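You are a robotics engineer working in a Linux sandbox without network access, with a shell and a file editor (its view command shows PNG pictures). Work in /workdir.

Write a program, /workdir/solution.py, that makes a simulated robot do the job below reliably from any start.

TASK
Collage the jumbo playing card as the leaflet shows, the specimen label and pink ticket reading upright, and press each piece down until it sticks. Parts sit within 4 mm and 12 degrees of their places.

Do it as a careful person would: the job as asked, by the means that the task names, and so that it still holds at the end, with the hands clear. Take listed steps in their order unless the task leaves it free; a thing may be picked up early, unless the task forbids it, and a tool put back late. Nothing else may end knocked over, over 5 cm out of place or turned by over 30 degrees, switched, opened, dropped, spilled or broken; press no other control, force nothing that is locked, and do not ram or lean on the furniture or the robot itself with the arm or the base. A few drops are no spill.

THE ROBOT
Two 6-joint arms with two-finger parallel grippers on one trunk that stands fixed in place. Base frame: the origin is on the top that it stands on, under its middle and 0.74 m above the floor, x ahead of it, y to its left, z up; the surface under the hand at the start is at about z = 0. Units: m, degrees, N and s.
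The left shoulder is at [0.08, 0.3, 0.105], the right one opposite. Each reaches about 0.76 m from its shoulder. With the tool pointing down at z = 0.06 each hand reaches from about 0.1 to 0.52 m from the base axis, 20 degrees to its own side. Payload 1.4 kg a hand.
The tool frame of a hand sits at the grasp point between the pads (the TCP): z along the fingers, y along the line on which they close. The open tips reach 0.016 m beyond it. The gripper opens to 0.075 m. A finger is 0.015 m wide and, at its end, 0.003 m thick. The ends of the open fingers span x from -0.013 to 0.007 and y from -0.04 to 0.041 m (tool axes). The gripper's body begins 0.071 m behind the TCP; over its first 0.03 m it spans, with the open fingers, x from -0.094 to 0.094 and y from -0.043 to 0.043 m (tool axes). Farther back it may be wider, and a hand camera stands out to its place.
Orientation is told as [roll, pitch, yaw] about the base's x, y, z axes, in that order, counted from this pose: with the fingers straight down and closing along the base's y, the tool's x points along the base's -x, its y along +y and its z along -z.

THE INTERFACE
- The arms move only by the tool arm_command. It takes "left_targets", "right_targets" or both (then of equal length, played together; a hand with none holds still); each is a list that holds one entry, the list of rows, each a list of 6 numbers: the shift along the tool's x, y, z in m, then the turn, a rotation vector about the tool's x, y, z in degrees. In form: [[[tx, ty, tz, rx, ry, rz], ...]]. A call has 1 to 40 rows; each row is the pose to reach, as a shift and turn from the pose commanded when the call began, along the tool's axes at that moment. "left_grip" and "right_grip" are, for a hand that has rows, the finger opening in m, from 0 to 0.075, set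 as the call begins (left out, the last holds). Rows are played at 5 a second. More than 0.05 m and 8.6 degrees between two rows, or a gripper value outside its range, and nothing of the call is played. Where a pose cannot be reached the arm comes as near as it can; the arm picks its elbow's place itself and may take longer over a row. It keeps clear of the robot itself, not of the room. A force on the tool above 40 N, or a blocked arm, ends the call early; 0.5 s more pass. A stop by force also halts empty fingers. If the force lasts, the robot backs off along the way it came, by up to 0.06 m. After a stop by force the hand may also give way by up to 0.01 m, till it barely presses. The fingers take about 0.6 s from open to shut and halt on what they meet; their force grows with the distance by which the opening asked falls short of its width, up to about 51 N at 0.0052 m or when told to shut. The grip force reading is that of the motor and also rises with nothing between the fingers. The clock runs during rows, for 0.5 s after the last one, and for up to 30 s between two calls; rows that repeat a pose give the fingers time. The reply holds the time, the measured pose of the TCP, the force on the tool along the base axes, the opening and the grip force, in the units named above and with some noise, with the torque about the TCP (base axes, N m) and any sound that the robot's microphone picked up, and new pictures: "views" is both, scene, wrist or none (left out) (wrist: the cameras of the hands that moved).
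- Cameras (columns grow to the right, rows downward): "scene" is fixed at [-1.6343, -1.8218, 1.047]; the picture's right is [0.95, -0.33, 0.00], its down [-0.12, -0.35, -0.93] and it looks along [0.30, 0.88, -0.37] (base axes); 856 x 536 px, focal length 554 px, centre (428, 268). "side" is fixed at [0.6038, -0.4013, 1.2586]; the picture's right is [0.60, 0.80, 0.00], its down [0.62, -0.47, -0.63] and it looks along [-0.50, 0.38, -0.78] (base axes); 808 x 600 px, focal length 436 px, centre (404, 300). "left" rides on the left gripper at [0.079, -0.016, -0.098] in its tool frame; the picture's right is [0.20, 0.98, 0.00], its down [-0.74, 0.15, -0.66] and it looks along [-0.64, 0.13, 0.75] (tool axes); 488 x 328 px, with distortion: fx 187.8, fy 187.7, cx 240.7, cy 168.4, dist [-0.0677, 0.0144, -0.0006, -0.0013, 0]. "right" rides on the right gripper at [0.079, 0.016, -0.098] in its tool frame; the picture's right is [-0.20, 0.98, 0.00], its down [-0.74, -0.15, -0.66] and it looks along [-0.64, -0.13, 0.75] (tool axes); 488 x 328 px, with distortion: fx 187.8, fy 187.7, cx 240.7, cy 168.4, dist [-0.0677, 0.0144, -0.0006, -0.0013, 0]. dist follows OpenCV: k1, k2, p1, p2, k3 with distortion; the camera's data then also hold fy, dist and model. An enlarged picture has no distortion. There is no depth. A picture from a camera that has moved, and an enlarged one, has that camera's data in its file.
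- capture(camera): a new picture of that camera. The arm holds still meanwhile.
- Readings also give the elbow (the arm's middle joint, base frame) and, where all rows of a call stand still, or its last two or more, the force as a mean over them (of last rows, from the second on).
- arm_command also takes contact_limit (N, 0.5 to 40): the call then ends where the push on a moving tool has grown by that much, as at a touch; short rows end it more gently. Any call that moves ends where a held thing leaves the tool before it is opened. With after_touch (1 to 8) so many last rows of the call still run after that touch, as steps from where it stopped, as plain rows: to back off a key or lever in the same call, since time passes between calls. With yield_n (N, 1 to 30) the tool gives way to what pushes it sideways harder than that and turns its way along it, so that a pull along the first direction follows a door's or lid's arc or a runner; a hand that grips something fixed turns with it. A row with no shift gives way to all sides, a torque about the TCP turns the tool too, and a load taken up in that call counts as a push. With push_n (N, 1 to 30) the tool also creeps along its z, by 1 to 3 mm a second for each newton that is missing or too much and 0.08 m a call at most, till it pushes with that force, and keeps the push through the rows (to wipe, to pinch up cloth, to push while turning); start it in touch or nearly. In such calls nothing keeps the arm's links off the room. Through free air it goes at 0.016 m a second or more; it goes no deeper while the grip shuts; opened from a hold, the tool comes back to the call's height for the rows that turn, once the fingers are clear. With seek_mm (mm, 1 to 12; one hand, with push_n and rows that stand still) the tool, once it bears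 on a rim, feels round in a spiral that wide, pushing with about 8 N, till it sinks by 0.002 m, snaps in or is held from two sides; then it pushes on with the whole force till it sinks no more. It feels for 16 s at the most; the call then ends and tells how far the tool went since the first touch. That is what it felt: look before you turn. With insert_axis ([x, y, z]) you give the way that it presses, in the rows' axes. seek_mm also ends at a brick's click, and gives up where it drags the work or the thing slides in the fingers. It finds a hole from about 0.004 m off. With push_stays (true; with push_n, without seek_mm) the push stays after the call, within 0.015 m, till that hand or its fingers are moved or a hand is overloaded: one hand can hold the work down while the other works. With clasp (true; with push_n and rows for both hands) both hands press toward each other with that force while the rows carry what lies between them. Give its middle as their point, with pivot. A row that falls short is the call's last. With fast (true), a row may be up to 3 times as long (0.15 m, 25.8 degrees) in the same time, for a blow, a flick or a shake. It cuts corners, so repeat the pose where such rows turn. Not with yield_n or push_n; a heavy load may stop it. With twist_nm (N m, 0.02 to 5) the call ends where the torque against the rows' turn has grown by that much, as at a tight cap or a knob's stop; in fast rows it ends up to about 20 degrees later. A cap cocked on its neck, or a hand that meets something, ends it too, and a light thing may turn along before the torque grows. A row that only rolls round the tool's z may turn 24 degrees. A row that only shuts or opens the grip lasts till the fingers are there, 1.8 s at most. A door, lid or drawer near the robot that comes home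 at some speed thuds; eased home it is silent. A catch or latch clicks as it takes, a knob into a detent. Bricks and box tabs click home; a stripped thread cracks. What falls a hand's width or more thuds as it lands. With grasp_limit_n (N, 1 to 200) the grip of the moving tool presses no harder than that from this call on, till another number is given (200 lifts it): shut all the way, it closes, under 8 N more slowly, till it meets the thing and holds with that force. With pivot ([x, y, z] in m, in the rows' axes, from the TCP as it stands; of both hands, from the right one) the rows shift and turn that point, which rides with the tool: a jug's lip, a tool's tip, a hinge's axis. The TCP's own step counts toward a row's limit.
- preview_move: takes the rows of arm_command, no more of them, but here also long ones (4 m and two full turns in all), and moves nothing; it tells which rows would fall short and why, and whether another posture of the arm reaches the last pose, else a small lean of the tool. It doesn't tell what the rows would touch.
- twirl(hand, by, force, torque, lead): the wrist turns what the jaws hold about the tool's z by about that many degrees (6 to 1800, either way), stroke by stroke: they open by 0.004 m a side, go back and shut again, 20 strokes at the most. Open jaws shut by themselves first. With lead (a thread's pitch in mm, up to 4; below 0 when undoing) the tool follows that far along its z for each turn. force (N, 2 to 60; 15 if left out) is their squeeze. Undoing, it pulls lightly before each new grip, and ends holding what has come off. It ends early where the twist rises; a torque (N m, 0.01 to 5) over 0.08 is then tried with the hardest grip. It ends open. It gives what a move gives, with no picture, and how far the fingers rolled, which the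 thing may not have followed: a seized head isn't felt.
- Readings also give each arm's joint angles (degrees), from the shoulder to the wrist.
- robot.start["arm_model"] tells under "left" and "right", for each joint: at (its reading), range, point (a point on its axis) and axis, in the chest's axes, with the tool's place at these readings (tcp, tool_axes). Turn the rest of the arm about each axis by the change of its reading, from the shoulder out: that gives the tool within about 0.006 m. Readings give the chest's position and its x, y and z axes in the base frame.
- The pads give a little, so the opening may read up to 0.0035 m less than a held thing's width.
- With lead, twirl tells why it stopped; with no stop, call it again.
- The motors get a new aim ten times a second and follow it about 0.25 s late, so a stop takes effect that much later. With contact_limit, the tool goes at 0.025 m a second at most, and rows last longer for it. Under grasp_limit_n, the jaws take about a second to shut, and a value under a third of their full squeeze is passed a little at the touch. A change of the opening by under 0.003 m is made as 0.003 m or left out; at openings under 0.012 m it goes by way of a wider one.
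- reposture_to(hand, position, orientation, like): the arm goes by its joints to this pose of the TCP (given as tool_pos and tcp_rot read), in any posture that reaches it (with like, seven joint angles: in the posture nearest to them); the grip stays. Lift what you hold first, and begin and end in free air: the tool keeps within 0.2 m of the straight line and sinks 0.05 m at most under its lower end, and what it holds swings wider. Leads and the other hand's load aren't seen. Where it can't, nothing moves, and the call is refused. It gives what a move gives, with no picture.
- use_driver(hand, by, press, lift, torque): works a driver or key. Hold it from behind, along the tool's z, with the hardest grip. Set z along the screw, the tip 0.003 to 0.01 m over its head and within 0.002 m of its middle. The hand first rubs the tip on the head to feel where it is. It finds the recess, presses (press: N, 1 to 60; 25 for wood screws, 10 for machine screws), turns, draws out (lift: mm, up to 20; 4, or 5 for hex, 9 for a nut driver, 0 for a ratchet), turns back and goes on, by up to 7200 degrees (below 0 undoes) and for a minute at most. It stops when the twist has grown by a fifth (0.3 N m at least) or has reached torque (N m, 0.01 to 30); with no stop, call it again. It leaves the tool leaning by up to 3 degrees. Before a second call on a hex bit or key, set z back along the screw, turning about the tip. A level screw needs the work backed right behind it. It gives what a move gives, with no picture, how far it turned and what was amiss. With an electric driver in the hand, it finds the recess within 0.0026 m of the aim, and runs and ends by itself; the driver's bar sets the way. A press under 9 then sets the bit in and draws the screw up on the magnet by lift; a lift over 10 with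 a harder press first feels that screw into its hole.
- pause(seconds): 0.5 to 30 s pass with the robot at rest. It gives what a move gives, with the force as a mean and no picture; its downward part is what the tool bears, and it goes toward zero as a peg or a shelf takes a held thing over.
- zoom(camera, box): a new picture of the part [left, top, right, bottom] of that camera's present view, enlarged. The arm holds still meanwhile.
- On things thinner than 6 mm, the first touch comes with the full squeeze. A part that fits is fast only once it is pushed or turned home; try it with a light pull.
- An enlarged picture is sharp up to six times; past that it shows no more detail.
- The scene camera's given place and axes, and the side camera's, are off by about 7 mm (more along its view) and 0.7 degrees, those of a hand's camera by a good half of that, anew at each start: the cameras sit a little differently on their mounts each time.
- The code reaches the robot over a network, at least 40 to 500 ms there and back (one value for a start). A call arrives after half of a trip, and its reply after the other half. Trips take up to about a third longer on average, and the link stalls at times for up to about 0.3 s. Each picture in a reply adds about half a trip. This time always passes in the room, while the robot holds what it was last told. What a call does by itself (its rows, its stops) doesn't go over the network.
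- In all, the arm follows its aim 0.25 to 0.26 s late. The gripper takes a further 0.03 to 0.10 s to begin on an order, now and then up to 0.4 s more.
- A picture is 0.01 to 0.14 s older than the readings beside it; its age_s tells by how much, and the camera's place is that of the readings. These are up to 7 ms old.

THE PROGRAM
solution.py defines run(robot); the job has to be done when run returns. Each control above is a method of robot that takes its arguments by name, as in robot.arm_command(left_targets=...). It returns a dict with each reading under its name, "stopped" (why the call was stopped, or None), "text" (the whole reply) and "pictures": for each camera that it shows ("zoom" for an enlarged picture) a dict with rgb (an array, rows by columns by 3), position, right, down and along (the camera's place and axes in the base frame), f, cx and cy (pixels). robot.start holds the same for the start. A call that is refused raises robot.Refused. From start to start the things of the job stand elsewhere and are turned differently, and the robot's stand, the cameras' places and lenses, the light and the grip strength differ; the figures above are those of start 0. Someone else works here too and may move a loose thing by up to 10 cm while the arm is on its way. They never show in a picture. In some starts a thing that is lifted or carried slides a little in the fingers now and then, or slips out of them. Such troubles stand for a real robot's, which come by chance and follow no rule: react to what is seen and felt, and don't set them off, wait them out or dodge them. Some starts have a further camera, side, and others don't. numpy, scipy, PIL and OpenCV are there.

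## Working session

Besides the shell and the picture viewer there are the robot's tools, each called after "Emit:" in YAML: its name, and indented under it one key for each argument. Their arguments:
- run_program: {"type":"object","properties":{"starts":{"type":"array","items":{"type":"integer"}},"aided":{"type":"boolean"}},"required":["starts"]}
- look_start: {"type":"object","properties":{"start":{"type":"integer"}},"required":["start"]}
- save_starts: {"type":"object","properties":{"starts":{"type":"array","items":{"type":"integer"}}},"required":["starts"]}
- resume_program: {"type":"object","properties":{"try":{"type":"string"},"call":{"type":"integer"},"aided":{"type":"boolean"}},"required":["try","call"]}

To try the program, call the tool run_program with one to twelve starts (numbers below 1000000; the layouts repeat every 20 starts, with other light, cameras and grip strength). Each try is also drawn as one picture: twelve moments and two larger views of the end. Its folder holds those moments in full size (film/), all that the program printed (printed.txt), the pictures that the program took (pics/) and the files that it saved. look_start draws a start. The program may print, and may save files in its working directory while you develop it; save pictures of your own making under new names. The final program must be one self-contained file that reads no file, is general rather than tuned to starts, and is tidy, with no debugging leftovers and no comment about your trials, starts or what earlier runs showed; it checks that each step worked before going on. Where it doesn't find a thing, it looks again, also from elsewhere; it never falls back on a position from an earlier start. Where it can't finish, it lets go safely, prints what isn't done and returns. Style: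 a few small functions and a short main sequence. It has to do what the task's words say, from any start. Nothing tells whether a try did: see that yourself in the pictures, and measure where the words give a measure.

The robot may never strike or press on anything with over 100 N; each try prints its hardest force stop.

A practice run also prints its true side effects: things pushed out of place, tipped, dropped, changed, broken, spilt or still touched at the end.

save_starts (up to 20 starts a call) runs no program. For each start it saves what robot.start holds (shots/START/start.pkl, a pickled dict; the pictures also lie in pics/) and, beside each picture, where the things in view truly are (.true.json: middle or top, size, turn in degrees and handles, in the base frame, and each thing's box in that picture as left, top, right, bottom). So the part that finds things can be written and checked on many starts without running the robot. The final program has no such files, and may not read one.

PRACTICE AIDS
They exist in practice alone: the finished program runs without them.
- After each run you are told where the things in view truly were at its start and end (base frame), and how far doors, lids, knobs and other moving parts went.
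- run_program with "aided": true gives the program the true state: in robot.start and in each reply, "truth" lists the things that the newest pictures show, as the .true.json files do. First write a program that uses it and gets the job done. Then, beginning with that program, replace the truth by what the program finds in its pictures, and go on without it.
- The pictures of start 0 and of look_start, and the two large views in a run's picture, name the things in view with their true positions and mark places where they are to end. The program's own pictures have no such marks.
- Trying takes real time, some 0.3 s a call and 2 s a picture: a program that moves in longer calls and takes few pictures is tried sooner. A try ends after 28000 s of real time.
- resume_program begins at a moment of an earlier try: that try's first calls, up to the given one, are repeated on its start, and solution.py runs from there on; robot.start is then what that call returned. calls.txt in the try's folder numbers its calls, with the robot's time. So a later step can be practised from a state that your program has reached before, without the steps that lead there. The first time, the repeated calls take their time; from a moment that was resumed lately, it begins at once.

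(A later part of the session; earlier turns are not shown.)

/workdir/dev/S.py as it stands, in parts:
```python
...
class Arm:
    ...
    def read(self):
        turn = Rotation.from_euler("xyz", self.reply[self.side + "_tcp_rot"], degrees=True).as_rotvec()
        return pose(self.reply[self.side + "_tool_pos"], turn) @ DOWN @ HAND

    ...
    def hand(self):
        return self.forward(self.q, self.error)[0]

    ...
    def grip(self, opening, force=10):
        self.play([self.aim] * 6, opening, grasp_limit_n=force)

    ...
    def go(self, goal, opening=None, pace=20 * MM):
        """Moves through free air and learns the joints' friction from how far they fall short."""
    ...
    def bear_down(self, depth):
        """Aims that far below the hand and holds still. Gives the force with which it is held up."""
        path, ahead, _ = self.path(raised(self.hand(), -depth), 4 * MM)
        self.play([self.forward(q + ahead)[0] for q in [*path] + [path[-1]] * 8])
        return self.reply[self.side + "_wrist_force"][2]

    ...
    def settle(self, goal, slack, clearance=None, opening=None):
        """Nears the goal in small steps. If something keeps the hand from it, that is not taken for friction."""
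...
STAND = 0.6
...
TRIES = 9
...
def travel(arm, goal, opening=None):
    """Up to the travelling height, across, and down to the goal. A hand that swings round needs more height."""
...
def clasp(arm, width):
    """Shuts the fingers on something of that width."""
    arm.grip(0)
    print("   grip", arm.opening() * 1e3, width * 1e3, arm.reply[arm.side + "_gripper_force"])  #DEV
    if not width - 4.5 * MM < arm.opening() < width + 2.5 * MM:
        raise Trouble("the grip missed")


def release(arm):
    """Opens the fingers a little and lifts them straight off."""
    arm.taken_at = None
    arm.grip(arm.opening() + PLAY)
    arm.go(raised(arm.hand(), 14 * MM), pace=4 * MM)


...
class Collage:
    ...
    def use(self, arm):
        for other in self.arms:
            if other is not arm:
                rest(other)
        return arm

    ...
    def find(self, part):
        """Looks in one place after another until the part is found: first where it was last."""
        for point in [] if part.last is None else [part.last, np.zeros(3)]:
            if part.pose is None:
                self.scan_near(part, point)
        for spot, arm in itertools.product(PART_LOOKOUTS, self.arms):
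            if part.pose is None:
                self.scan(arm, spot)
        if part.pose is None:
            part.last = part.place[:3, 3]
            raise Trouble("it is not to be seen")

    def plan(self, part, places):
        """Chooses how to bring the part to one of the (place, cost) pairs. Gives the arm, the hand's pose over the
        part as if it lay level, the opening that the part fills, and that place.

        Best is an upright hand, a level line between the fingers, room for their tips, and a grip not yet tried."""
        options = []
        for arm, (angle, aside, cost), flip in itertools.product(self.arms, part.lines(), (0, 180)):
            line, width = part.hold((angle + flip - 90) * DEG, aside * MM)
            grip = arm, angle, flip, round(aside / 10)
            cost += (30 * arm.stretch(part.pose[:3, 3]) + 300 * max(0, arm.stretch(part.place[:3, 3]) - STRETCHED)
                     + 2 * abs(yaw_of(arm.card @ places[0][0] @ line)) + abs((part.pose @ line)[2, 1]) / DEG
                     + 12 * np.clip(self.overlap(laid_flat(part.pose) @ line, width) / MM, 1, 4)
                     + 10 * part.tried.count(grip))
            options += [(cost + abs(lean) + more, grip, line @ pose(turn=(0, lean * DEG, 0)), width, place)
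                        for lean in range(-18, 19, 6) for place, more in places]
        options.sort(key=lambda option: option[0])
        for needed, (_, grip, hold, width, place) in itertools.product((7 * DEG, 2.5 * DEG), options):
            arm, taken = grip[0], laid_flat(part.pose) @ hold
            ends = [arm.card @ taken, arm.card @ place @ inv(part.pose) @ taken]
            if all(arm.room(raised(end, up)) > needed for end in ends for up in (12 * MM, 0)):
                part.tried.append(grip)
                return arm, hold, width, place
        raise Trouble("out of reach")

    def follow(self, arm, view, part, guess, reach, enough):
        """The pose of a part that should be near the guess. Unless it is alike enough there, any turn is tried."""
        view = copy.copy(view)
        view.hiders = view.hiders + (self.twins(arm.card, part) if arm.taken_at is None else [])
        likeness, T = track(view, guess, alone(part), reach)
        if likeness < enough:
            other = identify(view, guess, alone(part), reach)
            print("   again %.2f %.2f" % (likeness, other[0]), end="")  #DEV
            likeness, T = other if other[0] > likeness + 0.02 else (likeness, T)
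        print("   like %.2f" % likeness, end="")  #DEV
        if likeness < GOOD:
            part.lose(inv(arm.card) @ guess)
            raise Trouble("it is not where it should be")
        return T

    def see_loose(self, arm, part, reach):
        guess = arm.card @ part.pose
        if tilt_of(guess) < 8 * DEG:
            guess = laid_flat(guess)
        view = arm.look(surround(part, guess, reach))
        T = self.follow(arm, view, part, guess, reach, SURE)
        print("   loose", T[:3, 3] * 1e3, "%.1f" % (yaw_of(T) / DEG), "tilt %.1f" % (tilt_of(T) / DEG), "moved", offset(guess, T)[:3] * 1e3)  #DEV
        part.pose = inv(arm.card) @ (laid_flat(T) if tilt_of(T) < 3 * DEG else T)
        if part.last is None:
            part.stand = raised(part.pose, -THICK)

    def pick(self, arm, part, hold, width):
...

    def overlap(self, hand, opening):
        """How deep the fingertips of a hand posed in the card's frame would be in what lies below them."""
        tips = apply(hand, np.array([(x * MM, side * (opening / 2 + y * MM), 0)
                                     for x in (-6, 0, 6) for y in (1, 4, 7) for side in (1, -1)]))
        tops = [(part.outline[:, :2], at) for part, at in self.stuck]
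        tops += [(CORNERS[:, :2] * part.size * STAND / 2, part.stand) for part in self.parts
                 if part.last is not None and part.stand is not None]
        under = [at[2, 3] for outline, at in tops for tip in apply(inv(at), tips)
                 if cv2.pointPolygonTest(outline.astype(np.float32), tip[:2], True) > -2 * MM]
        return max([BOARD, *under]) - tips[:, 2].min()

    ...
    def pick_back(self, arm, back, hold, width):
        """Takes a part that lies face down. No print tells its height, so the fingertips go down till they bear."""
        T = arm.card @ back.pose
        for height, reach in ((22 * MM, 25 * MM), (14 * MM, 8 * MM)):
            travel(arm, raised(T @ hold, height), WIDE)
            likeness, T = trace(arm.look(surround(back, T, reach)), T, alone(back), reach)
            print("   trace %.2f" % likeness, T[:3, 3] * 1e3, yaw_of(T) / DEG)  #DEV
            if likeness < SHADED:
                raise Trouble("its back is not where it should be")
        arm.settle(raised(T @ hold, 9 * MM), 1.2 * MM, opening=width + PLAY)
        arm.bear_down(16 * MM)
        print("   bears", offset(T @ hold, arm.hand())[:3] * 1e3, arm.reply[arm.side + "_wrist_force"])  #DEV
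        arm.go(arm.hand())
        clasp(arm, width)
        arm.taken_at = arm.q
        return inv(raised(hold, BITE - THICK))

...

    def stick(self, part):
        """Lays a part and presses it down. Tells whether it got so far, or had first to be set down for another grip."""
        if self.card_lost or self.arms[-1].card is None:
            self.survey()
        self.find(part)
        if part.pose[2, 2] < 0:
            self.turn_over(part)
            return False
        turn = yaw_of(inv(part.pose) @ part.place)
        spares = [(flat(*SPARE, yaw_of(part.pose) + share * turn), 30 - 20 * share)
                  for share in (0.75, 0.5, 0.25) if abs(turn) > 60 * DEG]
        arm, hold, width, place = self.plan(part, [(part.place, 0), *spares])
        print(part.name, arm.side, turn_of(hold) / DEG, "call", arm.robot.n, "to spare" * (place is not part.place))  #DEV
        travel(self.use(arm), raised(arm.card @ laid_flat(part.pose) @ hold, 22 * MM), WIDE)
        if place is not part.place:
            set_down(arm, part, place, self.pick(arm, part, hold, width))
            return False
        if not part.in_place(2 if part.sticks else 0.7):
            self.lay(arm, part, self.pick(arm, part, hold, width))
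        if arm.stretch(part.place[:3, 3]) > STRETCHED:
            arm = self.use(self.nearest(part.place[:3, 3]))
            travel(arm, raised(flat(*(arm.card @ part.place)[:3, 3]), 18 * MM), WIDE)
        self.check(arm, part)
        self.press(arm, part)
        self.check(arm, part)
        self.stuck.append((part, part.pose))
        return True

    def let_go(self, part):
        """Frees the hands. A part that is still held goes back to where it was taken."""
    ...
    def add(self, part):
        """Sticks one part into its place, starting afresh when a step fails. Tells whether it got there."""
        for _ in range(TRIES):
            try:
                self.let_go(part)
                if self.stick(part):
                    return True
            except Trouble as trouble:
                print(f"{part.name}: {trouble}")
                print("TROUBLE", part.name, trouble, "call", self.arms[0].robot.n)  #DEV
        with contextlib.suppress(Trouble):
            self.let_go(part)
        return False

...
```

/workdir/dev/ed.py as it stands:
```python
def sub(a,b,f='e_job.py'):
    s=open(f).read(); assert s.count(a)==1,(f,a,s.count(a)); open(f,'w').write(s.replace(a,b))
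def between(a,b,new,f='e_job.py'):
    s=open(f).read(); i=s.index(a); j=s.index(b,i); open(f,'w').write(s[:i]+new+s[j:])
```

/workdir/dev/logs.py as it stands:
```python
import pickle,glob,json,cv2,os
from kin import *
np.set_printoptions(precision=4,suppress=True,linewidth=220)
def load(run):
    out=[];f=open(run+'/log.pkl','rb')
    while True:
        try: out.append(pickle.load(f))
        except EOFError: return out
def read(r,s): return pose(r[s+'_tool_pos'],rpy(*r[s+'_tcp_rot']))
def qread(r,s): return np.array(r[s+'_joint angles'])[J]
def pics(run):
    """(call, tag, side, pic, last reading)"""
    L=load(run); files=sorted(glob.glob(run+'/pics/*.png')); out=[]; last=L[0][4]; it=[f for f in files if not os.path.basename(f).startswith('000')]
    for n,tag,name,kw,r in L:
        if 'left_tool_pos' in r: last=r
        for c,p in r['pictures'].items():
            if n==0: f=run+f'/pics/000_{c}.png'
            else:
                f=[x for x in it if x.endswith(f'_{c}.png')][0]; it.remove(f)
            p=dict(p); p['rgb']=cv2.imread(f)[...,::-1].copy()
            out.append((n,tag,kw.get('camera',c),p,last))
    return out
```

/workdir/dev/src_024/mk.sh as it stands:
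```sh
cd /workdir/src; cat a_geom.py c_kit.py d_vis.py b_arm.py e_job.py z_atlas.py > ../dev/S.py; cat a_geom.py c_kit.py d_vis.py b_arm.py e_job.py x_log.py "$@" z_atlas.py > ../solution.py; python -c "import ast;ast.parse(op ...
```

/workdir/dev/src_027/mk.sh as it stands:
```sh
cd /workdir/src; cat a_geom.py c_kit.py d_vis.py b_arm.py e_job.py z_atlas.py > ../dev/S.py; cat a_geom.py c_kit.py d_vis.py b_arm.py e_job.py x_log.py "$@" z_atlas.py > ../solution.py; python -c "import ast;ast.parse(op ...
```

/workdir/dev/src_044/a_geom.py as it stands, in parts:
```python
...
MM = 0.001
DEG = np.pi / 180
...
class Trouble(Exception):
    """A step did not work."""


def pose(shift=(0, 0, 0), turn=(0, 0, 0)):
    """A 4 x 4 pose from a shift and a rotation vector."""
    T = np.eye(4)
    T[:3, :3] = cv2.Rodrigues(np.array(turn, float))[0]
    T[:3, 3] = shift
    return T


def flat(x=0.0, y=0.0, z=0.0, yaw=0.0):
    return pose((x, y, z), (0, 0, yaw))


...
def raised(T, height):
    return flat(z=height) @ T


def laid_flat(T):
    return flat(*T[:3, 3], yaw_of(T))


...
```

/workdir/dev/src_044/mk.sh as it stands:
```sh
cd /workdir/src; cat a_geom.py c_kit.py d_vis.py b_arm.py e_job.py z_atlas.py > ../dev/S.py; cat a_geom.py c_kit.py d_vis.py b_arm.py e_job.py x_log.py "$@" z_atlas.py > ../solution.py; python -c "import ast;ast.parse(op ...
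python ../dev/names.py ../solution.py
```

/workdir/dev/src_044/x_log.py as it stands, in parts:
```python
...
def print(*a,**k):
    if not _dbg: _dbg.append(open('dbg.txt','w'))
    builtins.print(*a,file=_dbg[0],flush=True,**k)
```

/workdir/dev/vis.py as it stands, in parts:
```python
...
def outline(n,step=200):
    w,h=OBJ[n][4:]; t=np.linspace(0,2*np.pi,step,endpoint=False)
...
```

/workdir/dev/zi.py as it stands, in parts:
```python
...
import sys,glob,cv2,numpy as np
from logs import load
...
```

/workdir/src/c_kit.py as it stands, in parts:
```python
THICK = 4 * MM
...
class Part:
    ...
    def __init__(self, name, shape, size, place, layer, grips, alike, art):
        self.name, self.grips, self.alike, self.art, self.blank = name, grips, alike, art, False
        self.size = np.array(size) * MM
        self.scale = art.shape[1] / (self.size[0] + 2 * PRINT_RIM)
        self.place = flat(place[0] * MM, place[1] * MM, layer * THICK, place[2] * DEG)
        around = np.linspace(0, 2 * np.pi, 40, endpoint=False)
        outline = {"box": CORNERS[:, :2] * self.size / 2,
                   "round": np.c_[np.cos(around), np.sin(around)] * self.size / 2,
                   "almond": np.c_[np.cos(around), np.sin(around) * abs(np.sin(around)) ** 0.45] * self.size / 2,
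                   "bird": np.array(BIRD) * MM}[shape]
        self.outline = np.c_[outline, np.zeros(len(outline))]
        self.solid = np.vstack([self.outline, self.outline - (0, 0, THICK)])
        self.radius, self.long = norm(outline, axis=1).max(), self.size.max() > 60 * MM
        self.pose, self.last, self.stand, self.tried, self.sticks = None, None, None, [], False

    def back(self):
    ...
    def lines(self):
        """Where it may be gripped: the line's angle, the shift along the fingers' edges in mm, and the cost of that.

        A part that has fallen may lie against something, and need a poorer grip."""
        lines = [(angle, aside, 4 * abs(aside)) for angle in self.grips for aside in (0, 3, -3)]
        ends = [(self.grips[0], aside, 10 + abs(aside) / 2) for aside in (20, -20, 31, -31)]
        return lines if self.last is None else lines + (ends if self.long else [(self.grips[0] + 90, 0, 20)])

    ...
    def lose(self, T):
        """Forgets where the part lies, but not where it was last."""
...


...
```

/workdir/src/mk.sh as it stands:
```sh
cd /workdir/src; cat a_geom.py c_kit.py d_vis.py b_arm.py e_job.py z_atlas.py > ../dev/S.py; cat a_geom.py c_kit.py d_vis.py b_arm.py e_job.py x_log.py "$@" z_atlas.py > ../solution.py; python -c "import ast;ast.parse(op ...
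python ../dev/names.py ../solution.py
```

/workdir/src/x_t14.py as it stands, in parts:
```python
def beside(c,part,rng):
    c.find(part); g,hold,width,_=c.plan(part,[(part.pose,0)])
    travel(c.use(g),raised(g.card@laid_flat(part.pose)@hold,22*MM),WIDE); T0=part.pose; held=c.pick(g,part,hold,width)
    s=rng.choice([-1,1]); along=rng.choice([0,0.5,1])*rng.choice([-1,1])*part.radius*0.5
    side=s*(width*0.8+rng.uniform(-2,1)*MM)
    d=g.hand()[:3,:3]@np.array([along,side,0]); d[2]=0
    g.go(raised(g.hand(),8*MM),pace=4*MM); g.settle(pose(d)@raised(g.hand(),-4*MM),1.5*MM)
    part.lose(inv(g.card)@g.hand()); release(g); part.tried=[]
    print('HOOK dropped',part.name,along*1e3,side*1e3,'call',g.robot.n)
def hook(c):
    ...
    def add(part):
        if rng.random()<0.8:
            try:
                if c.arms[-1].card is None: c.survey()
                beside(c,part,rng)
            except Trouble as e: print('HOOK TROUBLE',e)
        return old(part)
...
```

```bash
cd /workdir/src; rm -rf ../dev/src_048; cp -r ../src ../dev/src_048; PYTHONPATH=../dev python - <<'E'
from ed import *
sub("""        ends = [(self.grips[0], aside, 10 + abs(aside) / 2) for aside in (20, -20, 31, -31)]
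""","""        end = self.size.max() / 2 / MM - 5
        ends = [(self.grips[0], aside, 10 + abs(aside) / 3) for aside in (20, -20, end, -end)]
""",'c_kit.py')
sub("""        self.pose, self.last, self.stand, self.tried, self.sticks = None, None, None, [], False
""","""        self.pose, self.last, self.stand, self.seen_by, self.tried, self.sticks = None, None, None, None, [], False
""",'c_kit.py')
sub('''    """A step did not work."""
''','''    """A step did not work."""


class Missed(Trouble):
    """A part was not found or not caught."""
''','a_geom.py')
sub('raise Trouble("the grip missed")','raise Missed("the grip missed")')
sub('''            part.last = part.place[:3, 3]
            raise Trouble("it is not to be seen")''','''            part.last = part.place[:3, 3] if part.last is None else part.last
            raise Missed("it is not to be seen")''')
sub('raise Trouble("it is not where it should be")','raise Missed("it is not where it should be")')
sub('raise Trouble("its back is not where it should be")','raise Missed("its back is not where it should be")')
sub("""            part.stand = raised(part.pose, -THICK)
""","""            part.stand, part.seen_by = raised(part.pose, -THICK), arm
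""")
sub('''    def stick(self, part):
''','''    def sweep(self, part):
        """A narrow part that has fallen beside its stand may lean on it. The fingers run along both sides of the
        stand, toward the card, and push it clear."""
        (width, length), point = sorted(part.size), part.last if part.pose is None else part.pose[:3, 3]
        if part.last is None or part.stand is None or width > 20 * MM:
            return
        if norm((point - part.stand[:3, 3])[:2]) > part.radius + 12 * MM:
            return
        arm, line = self.use(part.seen_by), laid_flat(part.stand) @ flat(z=-6 * MM, yaw=np.argmax(part.size) * 90 * DEG)
        line = max(arm.card @ line, arm.card @ line @ flat(yaw=np.pi), key=arm.room)
        way = np.sign((inv(line) @ arm.card)[0, 3])
        stops = [line @ flat(way * x) for x in np.linspace(-length / 2 - 20 * MM, STAND * length / 2, 7)]
        print("SWEEP", part.name, arm.side, "call", arm.robot.n)  #DEV
        part.lose(inv(arm.card) @ line @ flat(way * length / 2))
        travel(arm, raised(stops[0], 14 * MM), STAND * width + 8 * MM)
        for stop in stops:
            arm.settle(stop, 1.5 * MM, 2 * MM)
            print("   swept", (inv(stop) @ arm.hand())[:3, 3] * 1e3, arm.reply[arm.side + "_wrist_force"])  #DEV
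        release(arm)

    def stick(self, part):
''')
sub('''        for _ in range(TRIES):
            try:
                self.let_go(part)
                if self.stick(part):
                    return True
            except Trouble as trouble:
''','''        missed = False
        for _ in range(TRIES):
            try:
                self.let_go(part)
                if missed:
                    self.sweep(part)
                missed = False
                if self.stick(part):
                    return True
            except Trouble as trouble:
                missed = isinstance(trouble, Missed)
''')
s=open('x_t14.py').read()
s=s.replace("side=s*(width*0.8+rng.uniform(-2,1)*MM)","side=s*(width*0.8+rng.uniform(-4,1)*MM)")
s=s.replace("c.find(part); g,hold,width,_=c.plan(part,[(part.pose,0)])","c.find(part); grips=part.grips\n    if len(grips)==2: part.grips=[90]\n    g,hold,width,_=c.plan(part,[(part.pose,0)]); part.grips=grips")
s=s.replace("if rng.random()<0.8:","if rng.random()<(0.9 if part.size.min()<0.02 else 0.4):")
open('x_t14.py','w').write(s)
E
sh mk.sh x_t14.py
```

```text
(no output)
```

Emit:
run_program:
  starts: [7,2,11]

```text
start 7: the program ran to its end; ended at 2534 s after 1054 calls; force stops 0; side effects: none; picture: runs/049_start7/film.png
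truly, at the start (base frame, m): sky panel middle [0.385, 0.06, 0.02], turned -90.0 degrees; blue script strip middle [0.385, 0.15, 0.02], turned -90.0 degrees; finch cutout middle [0.4, -0.204, 0.02], turned -90.0 degrees; large cornflower middle [0.4, -0.285, 0.02], turned -90.0 degrees; wing cutout middle [0.31, -0.205, 0.02], turned -70.0 degrees; small white flower middle [0.31, -0.275, 0.02], turned -90.0 degrees; yellow flower center middle [0.31, -0.34, 0.02], turned -90.0 degrees; king of clubs card middle [0.315, -0.08, 0.011], turned -90.0 degrees; collage project board middle [0.315, -0.08, 0.009], turned -90.0 degrees; collage leaflet middle [0.585, -0.08, 0.133], turned -90.0 degrees
truly, at the end (base frame, m): sky panel middle [0.329, -0.088, 0.014], turned -90.0 degrees; blue script strip middle [0.385, 0.15, 0.02], turned -90.0 degrees; lace border middle [0.213, 0.008, 0.016], turned -86.0 degrees; finch cutout middle [0.4, -0.204, 0.02], turned -90.0 degrees; large cornflower middle [0.4, -0.285, 0.02], turned -90.0 degrees; wing cutout middle [0.31, -0.205, 0.02], turned -70.0 degrees; small white flower middle [0.31, -0.275, 0.02], turned -90.0 degrees; yellow flower center middle [0.31, -0.34, 0.02], turned -90.0 degrees; king of clubs card middle [0.315, -0.08, 0.011], turned -90.0 degrees; collage project board middle [0.315, -0.08, 0.009], turned -90.0 degrees

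start 2: the program ran to its end; ended at 3199 s after 1216 calls; force stops 0; side effects: none; picture: runs/049_start2/film.png
truly, at the start (base frame, m): sky panel middle [0.385, 0.26, 0.02], turned -90.0 degrees; blue script strip middle [0.385, 0.35, 0.02], turned -90.0 degrees; lace border middle [0.215, 0.285, 0.02], turned -90.0 degrees; specimen label middle [0.28, 0.26, 0.02], turned -90.0 degrees; finch cutout middle [0.4, -0.004, 0.02], turned -90.0 degrees; large cornflower middle [0.4, -0.085, 0.02], turned -90.0 degrees; leaf cutout middle [0.215, -0.005, 0.02], turned -90.0 degrees; leaf cutout middle [0.215, -0.075, 0.02], turned -90.0 degrees; bird number label middle [0.24, 0.4, 0.02], turned 0.0 degrees; small white flower middle [0.31, -0.075, 0.02], turned -90.0 degrees; king of clubs card middle [0.315, 0.12, 0.011], turned -90.0 degrees; collage project board middle [0.315, 0.12, 0.009], turned -90.0 degrees; collage leaflet middle [0.581, 0.107, 0.133], turned -89.0 degrees
truly, at the end (base frame, m): sky panel middle [0.328, 0.112, 0.014], turned -90.0 degrees; blue script strip middle [0.385, 0.35, 0.02], turned -90.0 degrees; lace border middle [0.196, 0.195, 0.016], turned -96.0 degrees; finch cutout middle [0.4, -0.004, 0.02], turned -90.0 degrees; leaf cutout middle [0.215, -0.005, 0.02], turned -90.0 degrees; leaf cutout middle [0.215, -0.075, 0.02], turned -90.0 degrees; bird number label middle [0.24, 0.4, 0.02], turned 0.0 degrees; king of clubs card middle [0.315, 0.12, 0.011], turned -90.0 degrees; collage project board middle [0.315, 0.12, 0.009], turned -90.0 degrees; collage leaflet middle [0.581, 0.107, 0.133], turned -89.0 degrees

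start 11: the program ran to its end; ended at 1961 s after 637 calls; force stops 0; side effects: none; picture: runs/049_start11/film.png
truly, at the start (base frame, m): sky panel middle [0.385, 0.16, 0.02], turned -90.0 degrees; blue script strip middle [0.385, 0.25, 0.02], turned -90.0 degrees; lace border middle [0.215, 0.185, 0.02], turned -90.0 degrees; finch cutout middle [0.4, -0.104, 0.02], turned -90.0 degrees; large cornflower middle [0.4, -0.185, 0.02], turned -90.0 degrees; small white flower middle [0.31, -0.175, 0.02], turned -90.0 degrees; king of clubs card middle [0.315, 0.02, 0.011], turned -90.0 degrees; collage project board middle [0.315, 0.02, 0.009], turned -90.0 degrees; collage leaflet middle [0.585, 0.02, 0.133], turned -90.0 degrees
truly, at the end (base frame, m): sky panel middle [0.397, 0.207, 0.012], turned -86.0 degrees; blue script strip middle [0.388, 0.237, 0.015], turned 91.0 degrees; lace border middle [0.215, 0.185, 0.02], turned -90.0 degrees; large cornflower middle [0.4, -0.185, 0.02], turned -90.0 degrees; small white flower middle [0.31, -0.175, 0.02], turned -90.0 degrees; yellow flower center middle [0.31, -0.24, 0.02], turned -90.0 degrees; king of clubs card middle [0.315, 0.02, 0.011], turned -90.0 degrees; collage project board middle [0.315, 0.02, 0.009], turned -90.0 degrees
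```

```bash
cd /workdir/runs; for r in 049_start7 049_start2; do echo "== $r"; grep -n "HOOK\|TROUBLE\|SWEEP\|swept\|^lace border [lrb]\|grip \|spot lace.* 0.[789][0-9] \[" $r/dbg.txt | cut -c1-120 | head -48; done
```

```text
== 049_start7
8:  spot lace border  0.91 0.98 [216.3  83.4  10.2] -88.5 0.4
20:   grip 55.4 56.00000000000001 12.0
21:HOOK dropped sky panel -0.0 -45.54408731323313 call 33
33:   grip 55.4 56.00000000000001 10.8
47:   grip 11.5 12.0 12.9
48:HOOK dropped lace border 10.111874208078342 -8.685984924165972 call 115
49:  spot lace border  0.93 0.90 [203.8  72.6   5.5] -88.4 3.2
50:lace border right [  0.   0. 180.] call 120 
64:TROUBLE lace border stopped in row 1 (right hand): the held thing left the tool; the commanded pose is now the measur
65:lace border right [ 28.2  -0.  177.8] call 137 
67:TROUBLE lace border it is not where it should be call 139
68:SWEEP lace border left call 140
69:   swept [-0.5 -1.  -1. ] [1.0, -0.8, -0.6]
70:   swept [ 0.4 -0.7 -1.1] [-0.3, 0.4, -0.3]
71:   swept [-1.  -0.4  0.3] [0.0, 0.1, -0.1]
72:   swept [-2.  -0.9  1. ] [0.2, 0.1, 2.4]
73:   swept [-5.  -0.1  0.9] [0.1, 0.6, 2.6]
74:   swept [-2.4  0.6  2.2] [-0.5, 0.4, 3.8]
75:   swept [-2.4  1.1  2.6] [-0.5, 1.9, 4.2]
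144:TROUBLE lace border it is not to be seen call 303
145:SWEEP lace border left call 304
146:   swept [ 1.1 -0.9 -1.4] [-0.1, 0.3, 0.4]
147:   swept [ 0.   0.1 -0.1] [0.3, -0.1, -0.3]
148:   swept [0.2 0.9 0.6] [-0.2, -0.2, -0.6]
149:   swept [ 0.7 -0.2  0.4] [0.6, -0.6, 0.6]
150:   swept [0.4 0.6 1.1] [-0.9, 0.6, -0.4]
151:   swept [-0.5  0.5 -0.1] [0.6, -0.3, 0.5]
152:   swept [-1.2 -0.9 -0.1] [0.8, -0.6, -0.3]
211:TROUBLE lace border it is not to be seen call 427
212:SWEEP lace border left call 428
213:   swept [ 0.1 -1.3 -1.5] [-0.3, 0.0, -0.1]
214:   swept [1.5 0.1 0.2] [0.4, -0.5, 0.4]
215:   swept [0.7 0.8 1. ] [0.9, -0.2, -0.2]
216:   swept [ 1.3 -0.5 -0.1] [0.0, -0.8, -0.1]
217:   swept [ 0.  -0.5 -0.7] [0.5, 0.5, 0.4]
218:   swept [ 0.2 -0.1 -0.8] [-1.6, 2.0, 0.5]
219:   swept [-0.1  0.3  0.7] [-0.4, 0.2, 0.5]
278:TROUBLE lace border it is not to be seen call 551
279:SWEEP lace border left call 552
280:   swept [-0.4 -1.3 -1.2] [0.7, 0.0, -1.2]
281:   swept [ 0.2 -0.7  0.4] [0.0, 0.1, -0.5]
282:   swept [ 0.6  0.4 -0.1] [0.2, 1.4, -0.3]
283:   swept [-0.  -0.8 -1. ] [-1.1, -0.2, -0.5]
284:   swept [-0.8 -1.1  0.3] [-0.1, -1.4, -0.6]
285:   swept [-0.1 -0.4  0.2] [0.7, -0.2, -0.1]
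286:   swept [0.4 0.6 0.7] [0.5, -0.6, -0.3]
345:TROUBLE lace border it is not to be seen call 677
346:SWEEP lace border left call 678
== 049_start2
8:  spot lace border  0.91 0.98 [212.  288.1   9.9] -91.5 0.5
31:   grip 55.4 56.00000000000001 11.4
45:   grip 11.2 12.00000000000001 21.0
46:HOOK dropped lace border 0.0 8.217424032569452 call 82
106:TROUBLE lace border it is not to be seen call 192
107:SWEEP lace border left call 193
108:   swept [ 0.3 -1.1  0.2] [-0.2, 0.6, -0.5]
109:   swept [-1.   1.6  1.1] [-0.2, 0.8, 2.1]
110:   swept [-3.   1.5  1.8] [-0.6, 0.6, 4.9]
111:   swept [-3.1  2.3  2.2] [-2.0, 0.9, 5.4]
112:   swept [-2.8  3.   2.4] [0.3, 0.4, 6.6]
113:   swept [-5.5  2.5  1.7] [-0.4, 2.6, 4.0]
114:   swept [-2.7  1.   0.6] [-1.4, -0.1, 1.2]
172:TROUBLE lace border it is not to be seen call 353
173:SWEEP lace border left call 354
174:   swept [0.2 0.7 0.6] [-1.4, -1.2, -0.9]
175:   swept [ 1.  -0.1 -0.3] [1.3, 0.1, 1.0]
176:   swept [ 0.5 -0.9 -0.6] [0.0, -0.4, -0.3]
177:   swept [ 1.   0.8 -0.2] [0.4, 0.0, 0.2]
178:   swept [-0.2  0.4  0.3] [0.4, 0.9, 0.3]
179:   swept [-0.3  1.3 -1. ] [0.1, 1.4, -0.2]
180:   swept [-1.2 -0.  -0.1] [1.1, -1.6, -0.3]
240:TROUBLE lace border it is not to be seen call 478
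241:SWEEP lace border left call 479
242:   swept [ 0.7 -0.1  0.1] [-0.5, -0.6, -0.9]
243:   swept [-0.4  0.5 -0.1] [1.4, 0.9, 0.9]
244:   swept [ 0.9  0.9 -0.8] [1.1, 0.0, -0.6]
245:   swept [-0.1 -0.5 -0.5] [1.0, 0.3, 0.1]
246:   swept [-0.2  0.9 -0.8] [-0.8, 0.0, 0.3]
247:   swept [ 0.3  1.1 -0.1] [0.1, 0.8, -1.3]
248:   swept [0.5 1.3 1. ] [1.3, -1.8, -0.3]
308:TROUBLE lace border it is not to be seen call 602
309:SWEEP lace border left call 603
310:   swept [ 0.7 -0.8 -1.2] [1.6, 0.1, -1.3]
311:   swept [-0.5 -1.1 -1.1] [-0.7, 0.2, -1.0]
312:   swept [-0.8 -0.6 -0.6] [0.3, 0.4, -0.4]
313:   swept [-0.6  0.7  0.1] [-0.4, -1.0, 0.3]
314:   swept [0.8 0.8 0. ] [0.8, -0.6, -0.7]
315:   swept [ 0.7  0.3 -0. ] [0.9, 0.0, -0.1]
316:   swept [0.  0.1 0.6] [-0.6, -1.6, -0.5]
374:TROUBLE lace border it is not to be seen call 723
375:SWEEP lace border left call 724
376:   swept [ 0.5 -0.4  0.4] [0.7, -0.8, -0.5]
377:   swept [ 1.   0.3 -1.2] [-0.6, 0.4, -1.0]
378:   swept [ 0.6 -0.  -0.3] [0.6, 0.4, 0.2]
379:   swept [ 1.  -0.3  0.2] [-0.3, 0.4, -0.6]
380:   swept [-0.1 -0.1  0.2] [-0.9, -0.2, 0.1]
381:   swept [-0.1  0.9 -0.3] [0.0, -0.2, -0.7]
```

```bash
cd /workdir/runs; r=049_start11; grep -n "HOOK\|TROUBLE\|SWEEP\|swept\|^sky panel [lrb]\|grip \|spot sky.* 0.[789][0-9] \[" $r/dbg.txt | cut -c1-120 | head -40
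```

```text
25:  spot sky panel  0.92 0.97 [382.7 161.7   7.2] -92.7 0.5
31:   grip 55.5 56.00000000000001 12.2
32:HOOK dropped sky panel 12.619429464123963 41.10079414276132 call 55
33:  spot sky panel  0.94 0.98 [399.3 204.4   4.5] -92.8 8.5
34:sky panel left [ 4.7 -4.7 89.9] call 60 
48:TROUBLE sky panel stopped in row 6 (left hand): the held thing left the tool; the commanded pose is now the measured 
49:sky panel left [ 0.  0. 90.] call 75 
59:   grip 0.0 56.00000000000001 0.0
60:sky panel: the grip missed
61:TROUBLE sky panel the grip missed call 116
62:sky panel left [ 0.  0. 90.] call 118 
72:   grip 0.7 56.00000000000001 0.0
73:sky panel: the grip missed
74:TROUBLE sky panel the grip missed call 165
75:sky panel left [ 0.  0. 90.] call 167 
77:TROUBLE sky panel it is not where it should be call 171
80:  spot sky panel  0.41 0.71 [396.5 210.2  -0.1] -89.1 0.1
95:  spot sky panel  0.88 0.76 [396.4 202.8   0.2] -89.3 0.4
96:  spot sky panel  0.92 0.76 [396.4 202.9   0.2] -89.3 0.4
100:  spot sky panel  0.85 0.74 [396.8 209.3  -0.3] -89.0 0.4
101:  spot sky panel  0.83 0.73 [396.7 209.3  -0.3] -89.0 0.4
124:  spot sky panel  0.74 0.86 [389.6 202.8  -2.9] -89.2 1.0
125:sky panel left [ 0.  0. 90.] call 261 
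127:TROUBLE sky panel it is not where it should be call 264
130:  spot sky panel  0.40 0.72 [397.2 210.6   0.2] -89.0 0.2
145:  spot sky panel  0.89 0.76 [396.8 204.   -0.1] -89.1 0.4
146:  spot sky panel  0.90 0.76 [396.9 203.9  -0.1] -89.1 0.4
150:  spot sky panel  0.86 0.74 [396.3 208.7  -0.2] -89.2 0.5
151:  spot sky panel  0.84 0.73 [396.2 208.8  -0.1] -89.2 0.4
174:  spot sky panel  0.75 0.86 [389.8 203.3  -2.6] -89.2 1.0
175:sky panel left [ 0.  0. 90.] call 354 
177:TROUBLE sky panel it is not where it should be call 357
195:  spot sky panel  0.87 0.77 [397.1 204.4   0.2] -89.0 0.4
196:  spot sky panel  0.90 0.76 [397.  204.4   0.2] -89.0 0.4
200:  spot sky panel  0.86 0.73 [396.3 208.1  -0.4] -89.3 0.4
201:  spot sky panel  0.84 0.73 [396.3 208.1  -0.3] -89.3 0.4
224:  spot sky panel  0.74 0.86 [389.3 202.4  -2.5] -89.2 1.0
225:sky panel left [ 0.  0. 90.] call 447 
227:TROUBLE sky panel it is not where it should be call 450
230:  spot sky panel  0.40 0.72 [396.8 210.3  -0.1] -89.1 0.2
```

```bash
cd /workdir/dev; python zi.py 049_start2:84,86,238,242 049_start7:138,182,186 049_start11:76,170
```

```text
(no output)
```

View /tmp/a.png

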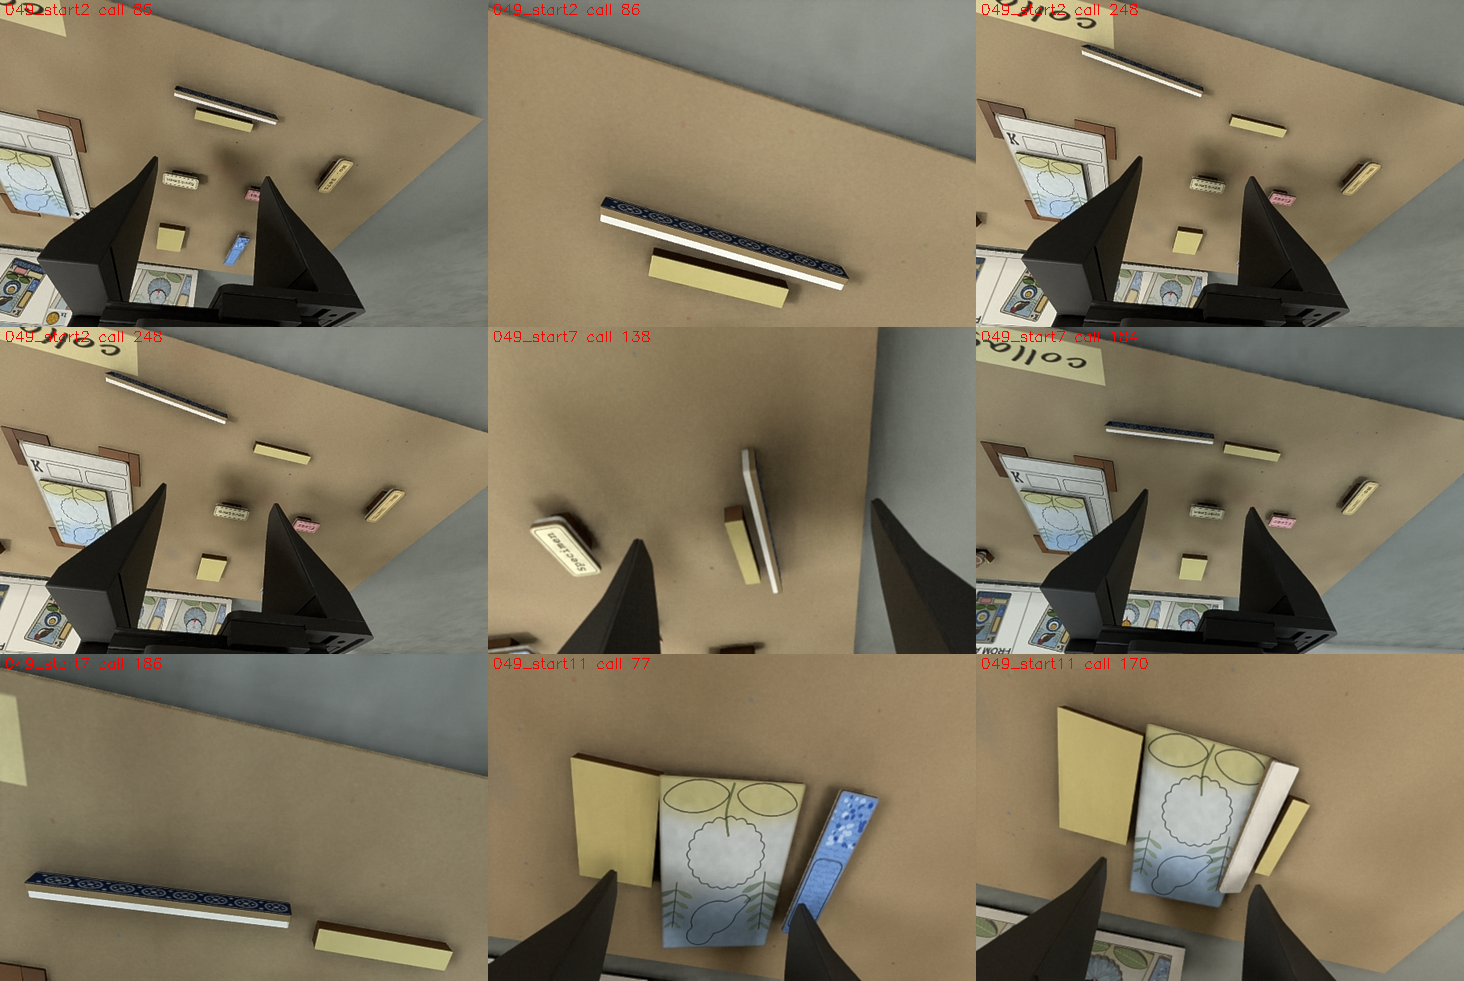

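```bash
cd /workdir/src; PYTHONPATH=../dev python - <<'E'
from ed import *
between("    def sweep(self, part):","    def stick(self, part):",'''    def topple(self, part):
        """A narrow part that has tipped off its stand may be left on edge beside it. The shut fingers go down on the
        stand and push it over as they open."""
        if part.last is None or part.stand is None or part.size.min() > 20 * MM:
            return
        point = part.last if part.pose is None else part.pose[:3, 3]
        if norm((point - part.stand[:3, 3])[:2]) > part.radius + 12 * MM:
            return
        arm = self.use(part.seen_by)
        along = arm.card @ laid_flat(part.stand) @ flat(yaw=np.argmax(part.size) * 90 * DEG)
        top = max(along, along @ flat(yaw=np.pi), key=arm.room)
        print("TOPPLE", part.name, arm.side, "call", arm.robot.n)  #DEV
        part.lose(part.stand)
        travel(arm, raised(top, 14 * MM))
        arm.grip(0, 30)
        arm.settle(raised(top, 4 * MM), 1.2 * MM, 2 * MM)
        arm.bear_down(9 * MM)
        print("   bears", (inv(top) @ arm.hand())[:3, 3] * 1e3, arm.reply[arm.side + "_wrist_force"])  #DEV
        arm.go(arm.hand())
        arm.grip(30 * MM)
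        release(arm)

''')
sub("self.sweep(part)","self.topple(part)")
sub('''    def overlap(self, hand, opening):
        """How deep the fingertips of a hand posed in the card's frame would be in what lies below them."""
''','''    def overlap(self, hand, opening, others=()):
        """How deep the fingertips of a hand posed in the card's frame would be in what lies below them."""
''')
sub("""        tops = [(part.outline[:, :2], at) for part, at in self.stuck]
""","""        tops = [(part.outline[:, :2], at) for part, at in [*self.stuck, *others]]
""")
sub("""        options = []
""","""        options = []
        others = [(other, other.pose) for other in self.parts if other is not part and other.pose is not None]
""")
sub("self.overlap(laid_flat(part.pose) @ line, width) / MM","self.overlap(laid_flat(part.pose) @ line, width, others) / MM")
E
sh mk.sh x_t14.py
```

```text
(no output)
```

Emit:
run_program:
  starts: [7,2,5]

```text
start 7: the program ran to its end; ended at 3543 s after 1932 calls; force stops 0; side effects: none; picture: runs/050_start7/film.png
truly, at the start (base frame, m): sky panel middle [0.385, 0.06, 0.02], turned -90.0 degrees; blue script strip middle [0.385, 0.15, 0.02], turned -90.0 degrees; finch cutout middle [0.4, -0.204, 0.02], turned -90.0 degrees; large cornflower middle [0.4, -0.285, 0.02], turned -90.0 degrees; wing cutout middle [0.31, -0.205, 0.02], turned -70.0 degrees; small white flower middle [0.31, -0.275, 0.02], turned -90.0 degrees; yellow flower center middle [0.31, -0.34, 0.02], turned -90.0 degrees; king of clubs card middle [0.315, -0.08, 0.011], turned -90.0 degrees; collage project board middle [0.315, -0.08, 0.009], turned -90.0 degrees; collage leaflet middle [0.585, -0.08, 0.133], turned -90.0 degrees
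truly, at the end (base frame, m): sky panel middle [0.329, -0.088, 0.014], turned -90.0 degrees; blue script strip middle [0.321, -0.048, 0.014], turned -90.0 degrees; large cornflower middle [0.318, -0.087, 0.018], turned -90.0 degrees; king of clubs card middle [0.315, -0.08, 0.011], turned -90.0 degrees; collage project board middle [0.315, -0.08, 0.009], turned -90.0 degrees

start 2: the program ran to its end; ended at 462 s after 182 calls; force stops 0; side effects: none; picture: runs/050_start2/film.png
truly, at the start (base frame, m): sky panel middle [0.385, 0.26, 0.02], turned -90.0 degrees; blue script strip middle [0.385, 0.35, 0.02], turned -90.0 degrees; lace border middle [0.215, 0.285, 0.02], turned -90.0 degrees; specimen label middle [0.28, 0.26, 0.02], turned -90.0 degrees; finch cutout middle [0.4, -0.004, 0.02], turned -90.0 degrees; large cornflower middle [0.4, -0.085, 0.02], turned -90.0 degrees; leaf cutout middle [0.215, -0.005, 0.02], turned -90.0 degrees; leaf cutout middle [0.215, -0.075, 0.02], turned -90.0 degrees; bird number label middle [0.24, 0.4, 0.02], turned 0.0 degrees; small white flower middle [0.31, -0.075, 0.02], turned -90.0 degrees; king of clubs card middle [0.315, 0.12, 0.011], turned -90.0 degrees; collage project board middle [0.315, 0.12, 0.009], turned -90.0 degrees; collage leaflet middle [0.581, 0.107, 0.133], turned -89.0 degrees
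truly, at the end (base frame, m): sky panel middle [0.328, 0.113, 0.014], turned -90.0 degrees; blue script strip middle [0.385, 0.35, 0.02], turned -90.0 degrees; lace border middle [0.207, 0.285, 0.016], turned -90.0 degrees; specimen label middle [0.28, 0.26, 0.02], turned -90.0 degrees; pink ticket middle [0.28, 0.34, 0.02], turned -90.0 degrees; finch cutout middle [0.4, -0.004, 0.02], turned -90.0 degrees; leaf cutout middle [0.215, -0.005, 0.02], turned -90.0 degrees; leaf cutout middle [0.215, -0.075, 0.02], turned -90.0 degrees; bird number label middle [0.24, 0.4, 0.02], turned 0.0 degrees; king of clubs card middle [0.315, 0.12, 0.011], turned -90.0 degrees; collage project board middle [0.315, 0.12, 0.009], turned -90.0 degrees; collage leaflet middle [0.581, 0.107, 0.133], turned -89.0 degrees

start 5: the program ran to its end; ended at 3266 s after 1447 calls; force stops 0; side effects: none; picture: runs/050_start5/film.png
truly, at the start (base frame, m): sky panel middle [0.435, 0.11, 0.02], turned -90.0 degrees; blue script strip middle [0.435, 0.2, 0.02], turned -90.0 degrees; lace border middle [0.265, 0.135, 0.02], turned -90.0 degrees; specimen label middle [0.33, 0.11, 0.02], turned -90.0 degrees; pink ticket middle [0.33, 0.19, 0.02], turned -90.0 degrees; finch cutout middle [0.45, -0.154, 0.02], turned -90.0 degrees; large cornflower middle [0.45, -0.235, 0.02], turned -90.0 degrees; bird number label middle [0.29, 0.25, 0.02], turned 0.0 degrees; wing cutout middle [0.36, -0.155, 0.02], turned -70.0 degrees; small white flower middle [0.36, -0.225, 0.02], turned -90.0 degrees; yellow flower center middle [0.36, -0.29, 0.02], turned -90.0 degrees; king of clubs card middle [0.365, -0.03, 0.011], turned -90.0 degrees; collage project board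 middle [0.365, -0.03, 0.009], turned -90.0 degrees; collage leaflet middle [0.629, -0.036, 0.133], turned -90.0 degrees
truly, at the end (base frame, m): sky panel middle [0.378, -0.037, 0.014], turned -90.0 degrees; blue script strip middle [0.371, 0.001, 0.014], turned -90.0 degrees; lace border middle [0.312, -0.03, 0.014], turned -90.0 degrees; specimen label middle [0.327, -0.008, 0.014], turned -90.0 degrees; pink ticket middle [0.326, -0.043, 0.014], turned -91.0 degrees; finch cutout middle [0.403, -0.039, 0.018], turned -90.0 degrees; large cornflower middle [0.368, -0.037, 0.018], turned -90.0 degrees; bird number label middle [0.383, 0.003, 0.018], turned 0.0 degrees; small white flower middle [0.368, -0.038, 0.022], turned -90.0 degrees; yellow flower center middle [0.355, -0.299, 0.016], turned -88.0 degrees; king of clubs card middle [0.366, -0.029, 0.011], turned -90.0 degrees; collage project board middle [0.365, -0.03, 0.009], turned -90.0 degrees
```

```bash
cd /workdir/runs; for r in 050_start2 050_start7 050_start5; do echo "== $r"; grep -n "HOOK\|TROUBLE\|TOPPLE\|bears\| back [lr]\|^Not\|^All" $r/dbg.txt | cut -c1-110 | awk '{k=$0; sub(/^[0-9]+:/,"",k); sub(/call [0-9]+/,"",k); if (k!=p) print; p=k}' | head -60; done
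```

```text
== 050_start2
46:HOOK dropped lace border 0.0 8.217424032569452 call 82
101:TROUBLE lace border out of reach call 167
118:Not done: lace border, script strip, pink ticket, specimen label, leaf, leaf, cornflower, finch, wing, num
== 050_start7
24:HOOK dropped sky panel -0.0 -45.54408731323313 call 43
38:TROUBLE sky panel the grip missed call 91
64:HOOK dropped lace border 10.111874208078342 -8.685984924165972 call 166
88:HOOK dropped script strip -8.826451721954866 -8.56922164346345 call 225
115:TROUBLE script strip the grip missed call 261
116:TOPPLE script strip left call 263
117:   bears [-0.8 -0.5 -0.3] [1.9, -0.5, 7.0]
123:script strip back left [  0.   0. -90.] call 281
126:   bears [-0.9 12.1  0.4] [2.5, 1.6, 8.9]
129:TROUBLE script strip the grip missed call 290
130:TOPPLE script strip left call 292
131:   bears [ 0.3  1.  -0.4] [3.1, -1.7, 7.2]
137:script strip back left [ 0.  0. 90.] call 309
140:   bears [ 0.8  4.6 -6.7] [1.3, 0.0, 5.6]
143:TROUBLE script strip the grip missed call 317
144:TOPPLE script strip left call 319
145:   bears [ 0.5 -0.3 -0.3] [3.2, -0.7, 9.2]
151:script strip back left [  0.   0. -90.] call 337
154:   bears [-1.   4.7 -6.7] [0.8, 1.3, 4.4]
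157:TROUBLE script strip the grip missed call 345
158:TOPPLE script strip left call 347
159:   bears [ 0.7 -0.7 -0.3] [1.9, -1.1, 8.4]
165:script strip back left [ 0.  0. 90.] call 365
168:   bears [-1.4  0.7  0.6] [0.9, -1.3, 8.7]
171:TROUBLE script strip the grip missed call 374
172:TOPPLE script strip left call 376
173:   bears [ 0.8 -0.1 -0.3] [0.6, -0.8, 7.0]
179:script strip back left [  0.   0. -90.] call 394
182:   bears [-0.4  1.2 -0.1] [-0.2, 0.3, 8.7]
215:HOOK dropped pink ticket 3.633610463437159 9.652384680358914 call 499
241:HOOK dropped specimen label -0.0 -7.812720691541195 call 565
279:HOOK dropped leaf 0.0 10.543720114379926 call 693
306:HOOK dropped leaf -0.0 9.914924774973224 call 746
363:HOOK dropped wing 0.0 -7.181218002380122 call 856
367:TROUBLE wing it is not where it should be call 864
368:TOPPLE wing right call 864
369:   bears [-0.2  0.6  0.1] [0.4, -0.1, 9.4]
383:TROUBLE wing the grip missed call 919
384:TOPPLE wing right call 921
385:   bears [ 0.3 -0.6  0.3] [-0.3, -1.5, 10.1]
408:HOOK dropped number label 4.981214711292819 6.2342951430307 call 975
436:TROUBLE number label it is not to be seen call 1056
437:TOPPLE number label left call 1057
438:   bears [ 0.  -1.7  0.6] [0.4, -0.1, 9.5]
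443:number label back left [  -0.   -0. -180.] call 1076
446:   bears [ 0.9  0.7 -3. ] [0.5, 0.6, 7.7]
475:HOOK dropped white flower 5.750000000000001 15.27983655787587 call 1164
498:HOOK dropped yellow centre 1.6250000000000004 9.129076164104813 call 1208
522:TROUBLE yellow centre it is not where it should be call 1250
523:TOPPLE yellow centre right call 1250
524:   bears [-0.2 -4.2 -4.9] [-0.9, -0.4, 2.6]
549:TROUBLE yellow centre it is not where it should be call 1300
550:TOPPLE yellow centre right call 1300
551:   bears [-1.4 -4.5 -5.9] [-0.1, -0.3, 1.5]
589:TROUBLE yellow centre it is not where it should be call 1376
636:TROUBLE yellow centre it is not to be seen call 1473
846:Not done: yellow centre
== 050_start5
36:HOOK dropped lace border 20.223748416156685 -8.585656081322604 call 70
66:HOOK dropped script strip -8.826451721954866 12.64612977165478 call 146
80:TROUBLE script strip the grip missed call 192
81:TOPPLE script strip left call 194
82:   bears [-1.1 -1.  -0.4] [2.3, -0.3, 6.4]
96:TROUBLE script strip the grip missed call 250
97:TOPPLE script strip left call 252
98:   bears [ 1.2 -0.9 -0.1] [3.7, -1.0, 7.2]
125:HOOK dropped pink ticket 7.267220926874318 -9.126138259975898 call 346
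184:HOOK dropped specimen label 9.100137361600648 6.528766311194225 call 458
238:TROUBLE specimen label it is not to be seen call 565
239:TOPPLE specimen label left call 566
240:   bears [ 1.  -1.1 -0.7] [-0.5, -0.6, 7.6]
277:specimen label back left [  0.   0. -90.] call 639
280:   bears [-0.4 -1.1  0.5] [2.1, -0.5, 9.2]
315:HOOK dropped leaf 0.0 7.802814577472714 call 767
341:HOOK dropped leaf 6.25 6.85023065660282 call 825
356:TROUBLE leaf it lies askew call 853
365:TROUBLE leaf the card is not where it lay call 869
440:HOOK dropped wing 0.0 -7.074684233092286 call 1037
444:TROUBLE wing it is not where it should be call 1045
445:TOPPLE wing right call 1045
446:   bears [-0.9  1.1  3.9] [1.0, 1.4, 11.0]
498:TROUBLE wing it is not to be seen call 1157
499:TOPPLE wing right call 1157
500:   bears [0.5 0.3 0.4] [-0.7, 1.3, 8.8]
508:wing back right [  -0.   -0. -180.] call 1178
511:   bears [8.5 4.1 4.1] [-1.3, 0.2, 8.9]
514:TROUBLE wing the grip missed call 1187
515:TOPPLE wing right call 1189
516:   bears [0.2 0.1 0.9] [0.3, 0.9, 8.1]
524:wing back right [0. 0. 0.] call 1208
527:   bears [7.  3.6 5.7] [-1.6, 1.4, 9.7]
530:TROUBLE wing the grip missed call 1217
531:TOPPLE wing right call 1219
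532:   bears [-1.3 -0.6  0.7] [0.1, 1.9, 9.6]
540:wing back right [0. 0. 0.] call 1239
543:   bears [-1.2 -0.7 -3.2] [0.3, -1.1, 8.6]
594:HOOK dropped white flower 2.8750000000000004 17.67070739661321 call 1382
623:HOOK dropped yellow centre -3.250000000000001 -10.263419149723354 call 1441
627:TROUBLE yellow centre out of reach call 1447
644:Not done: yellow centre
```

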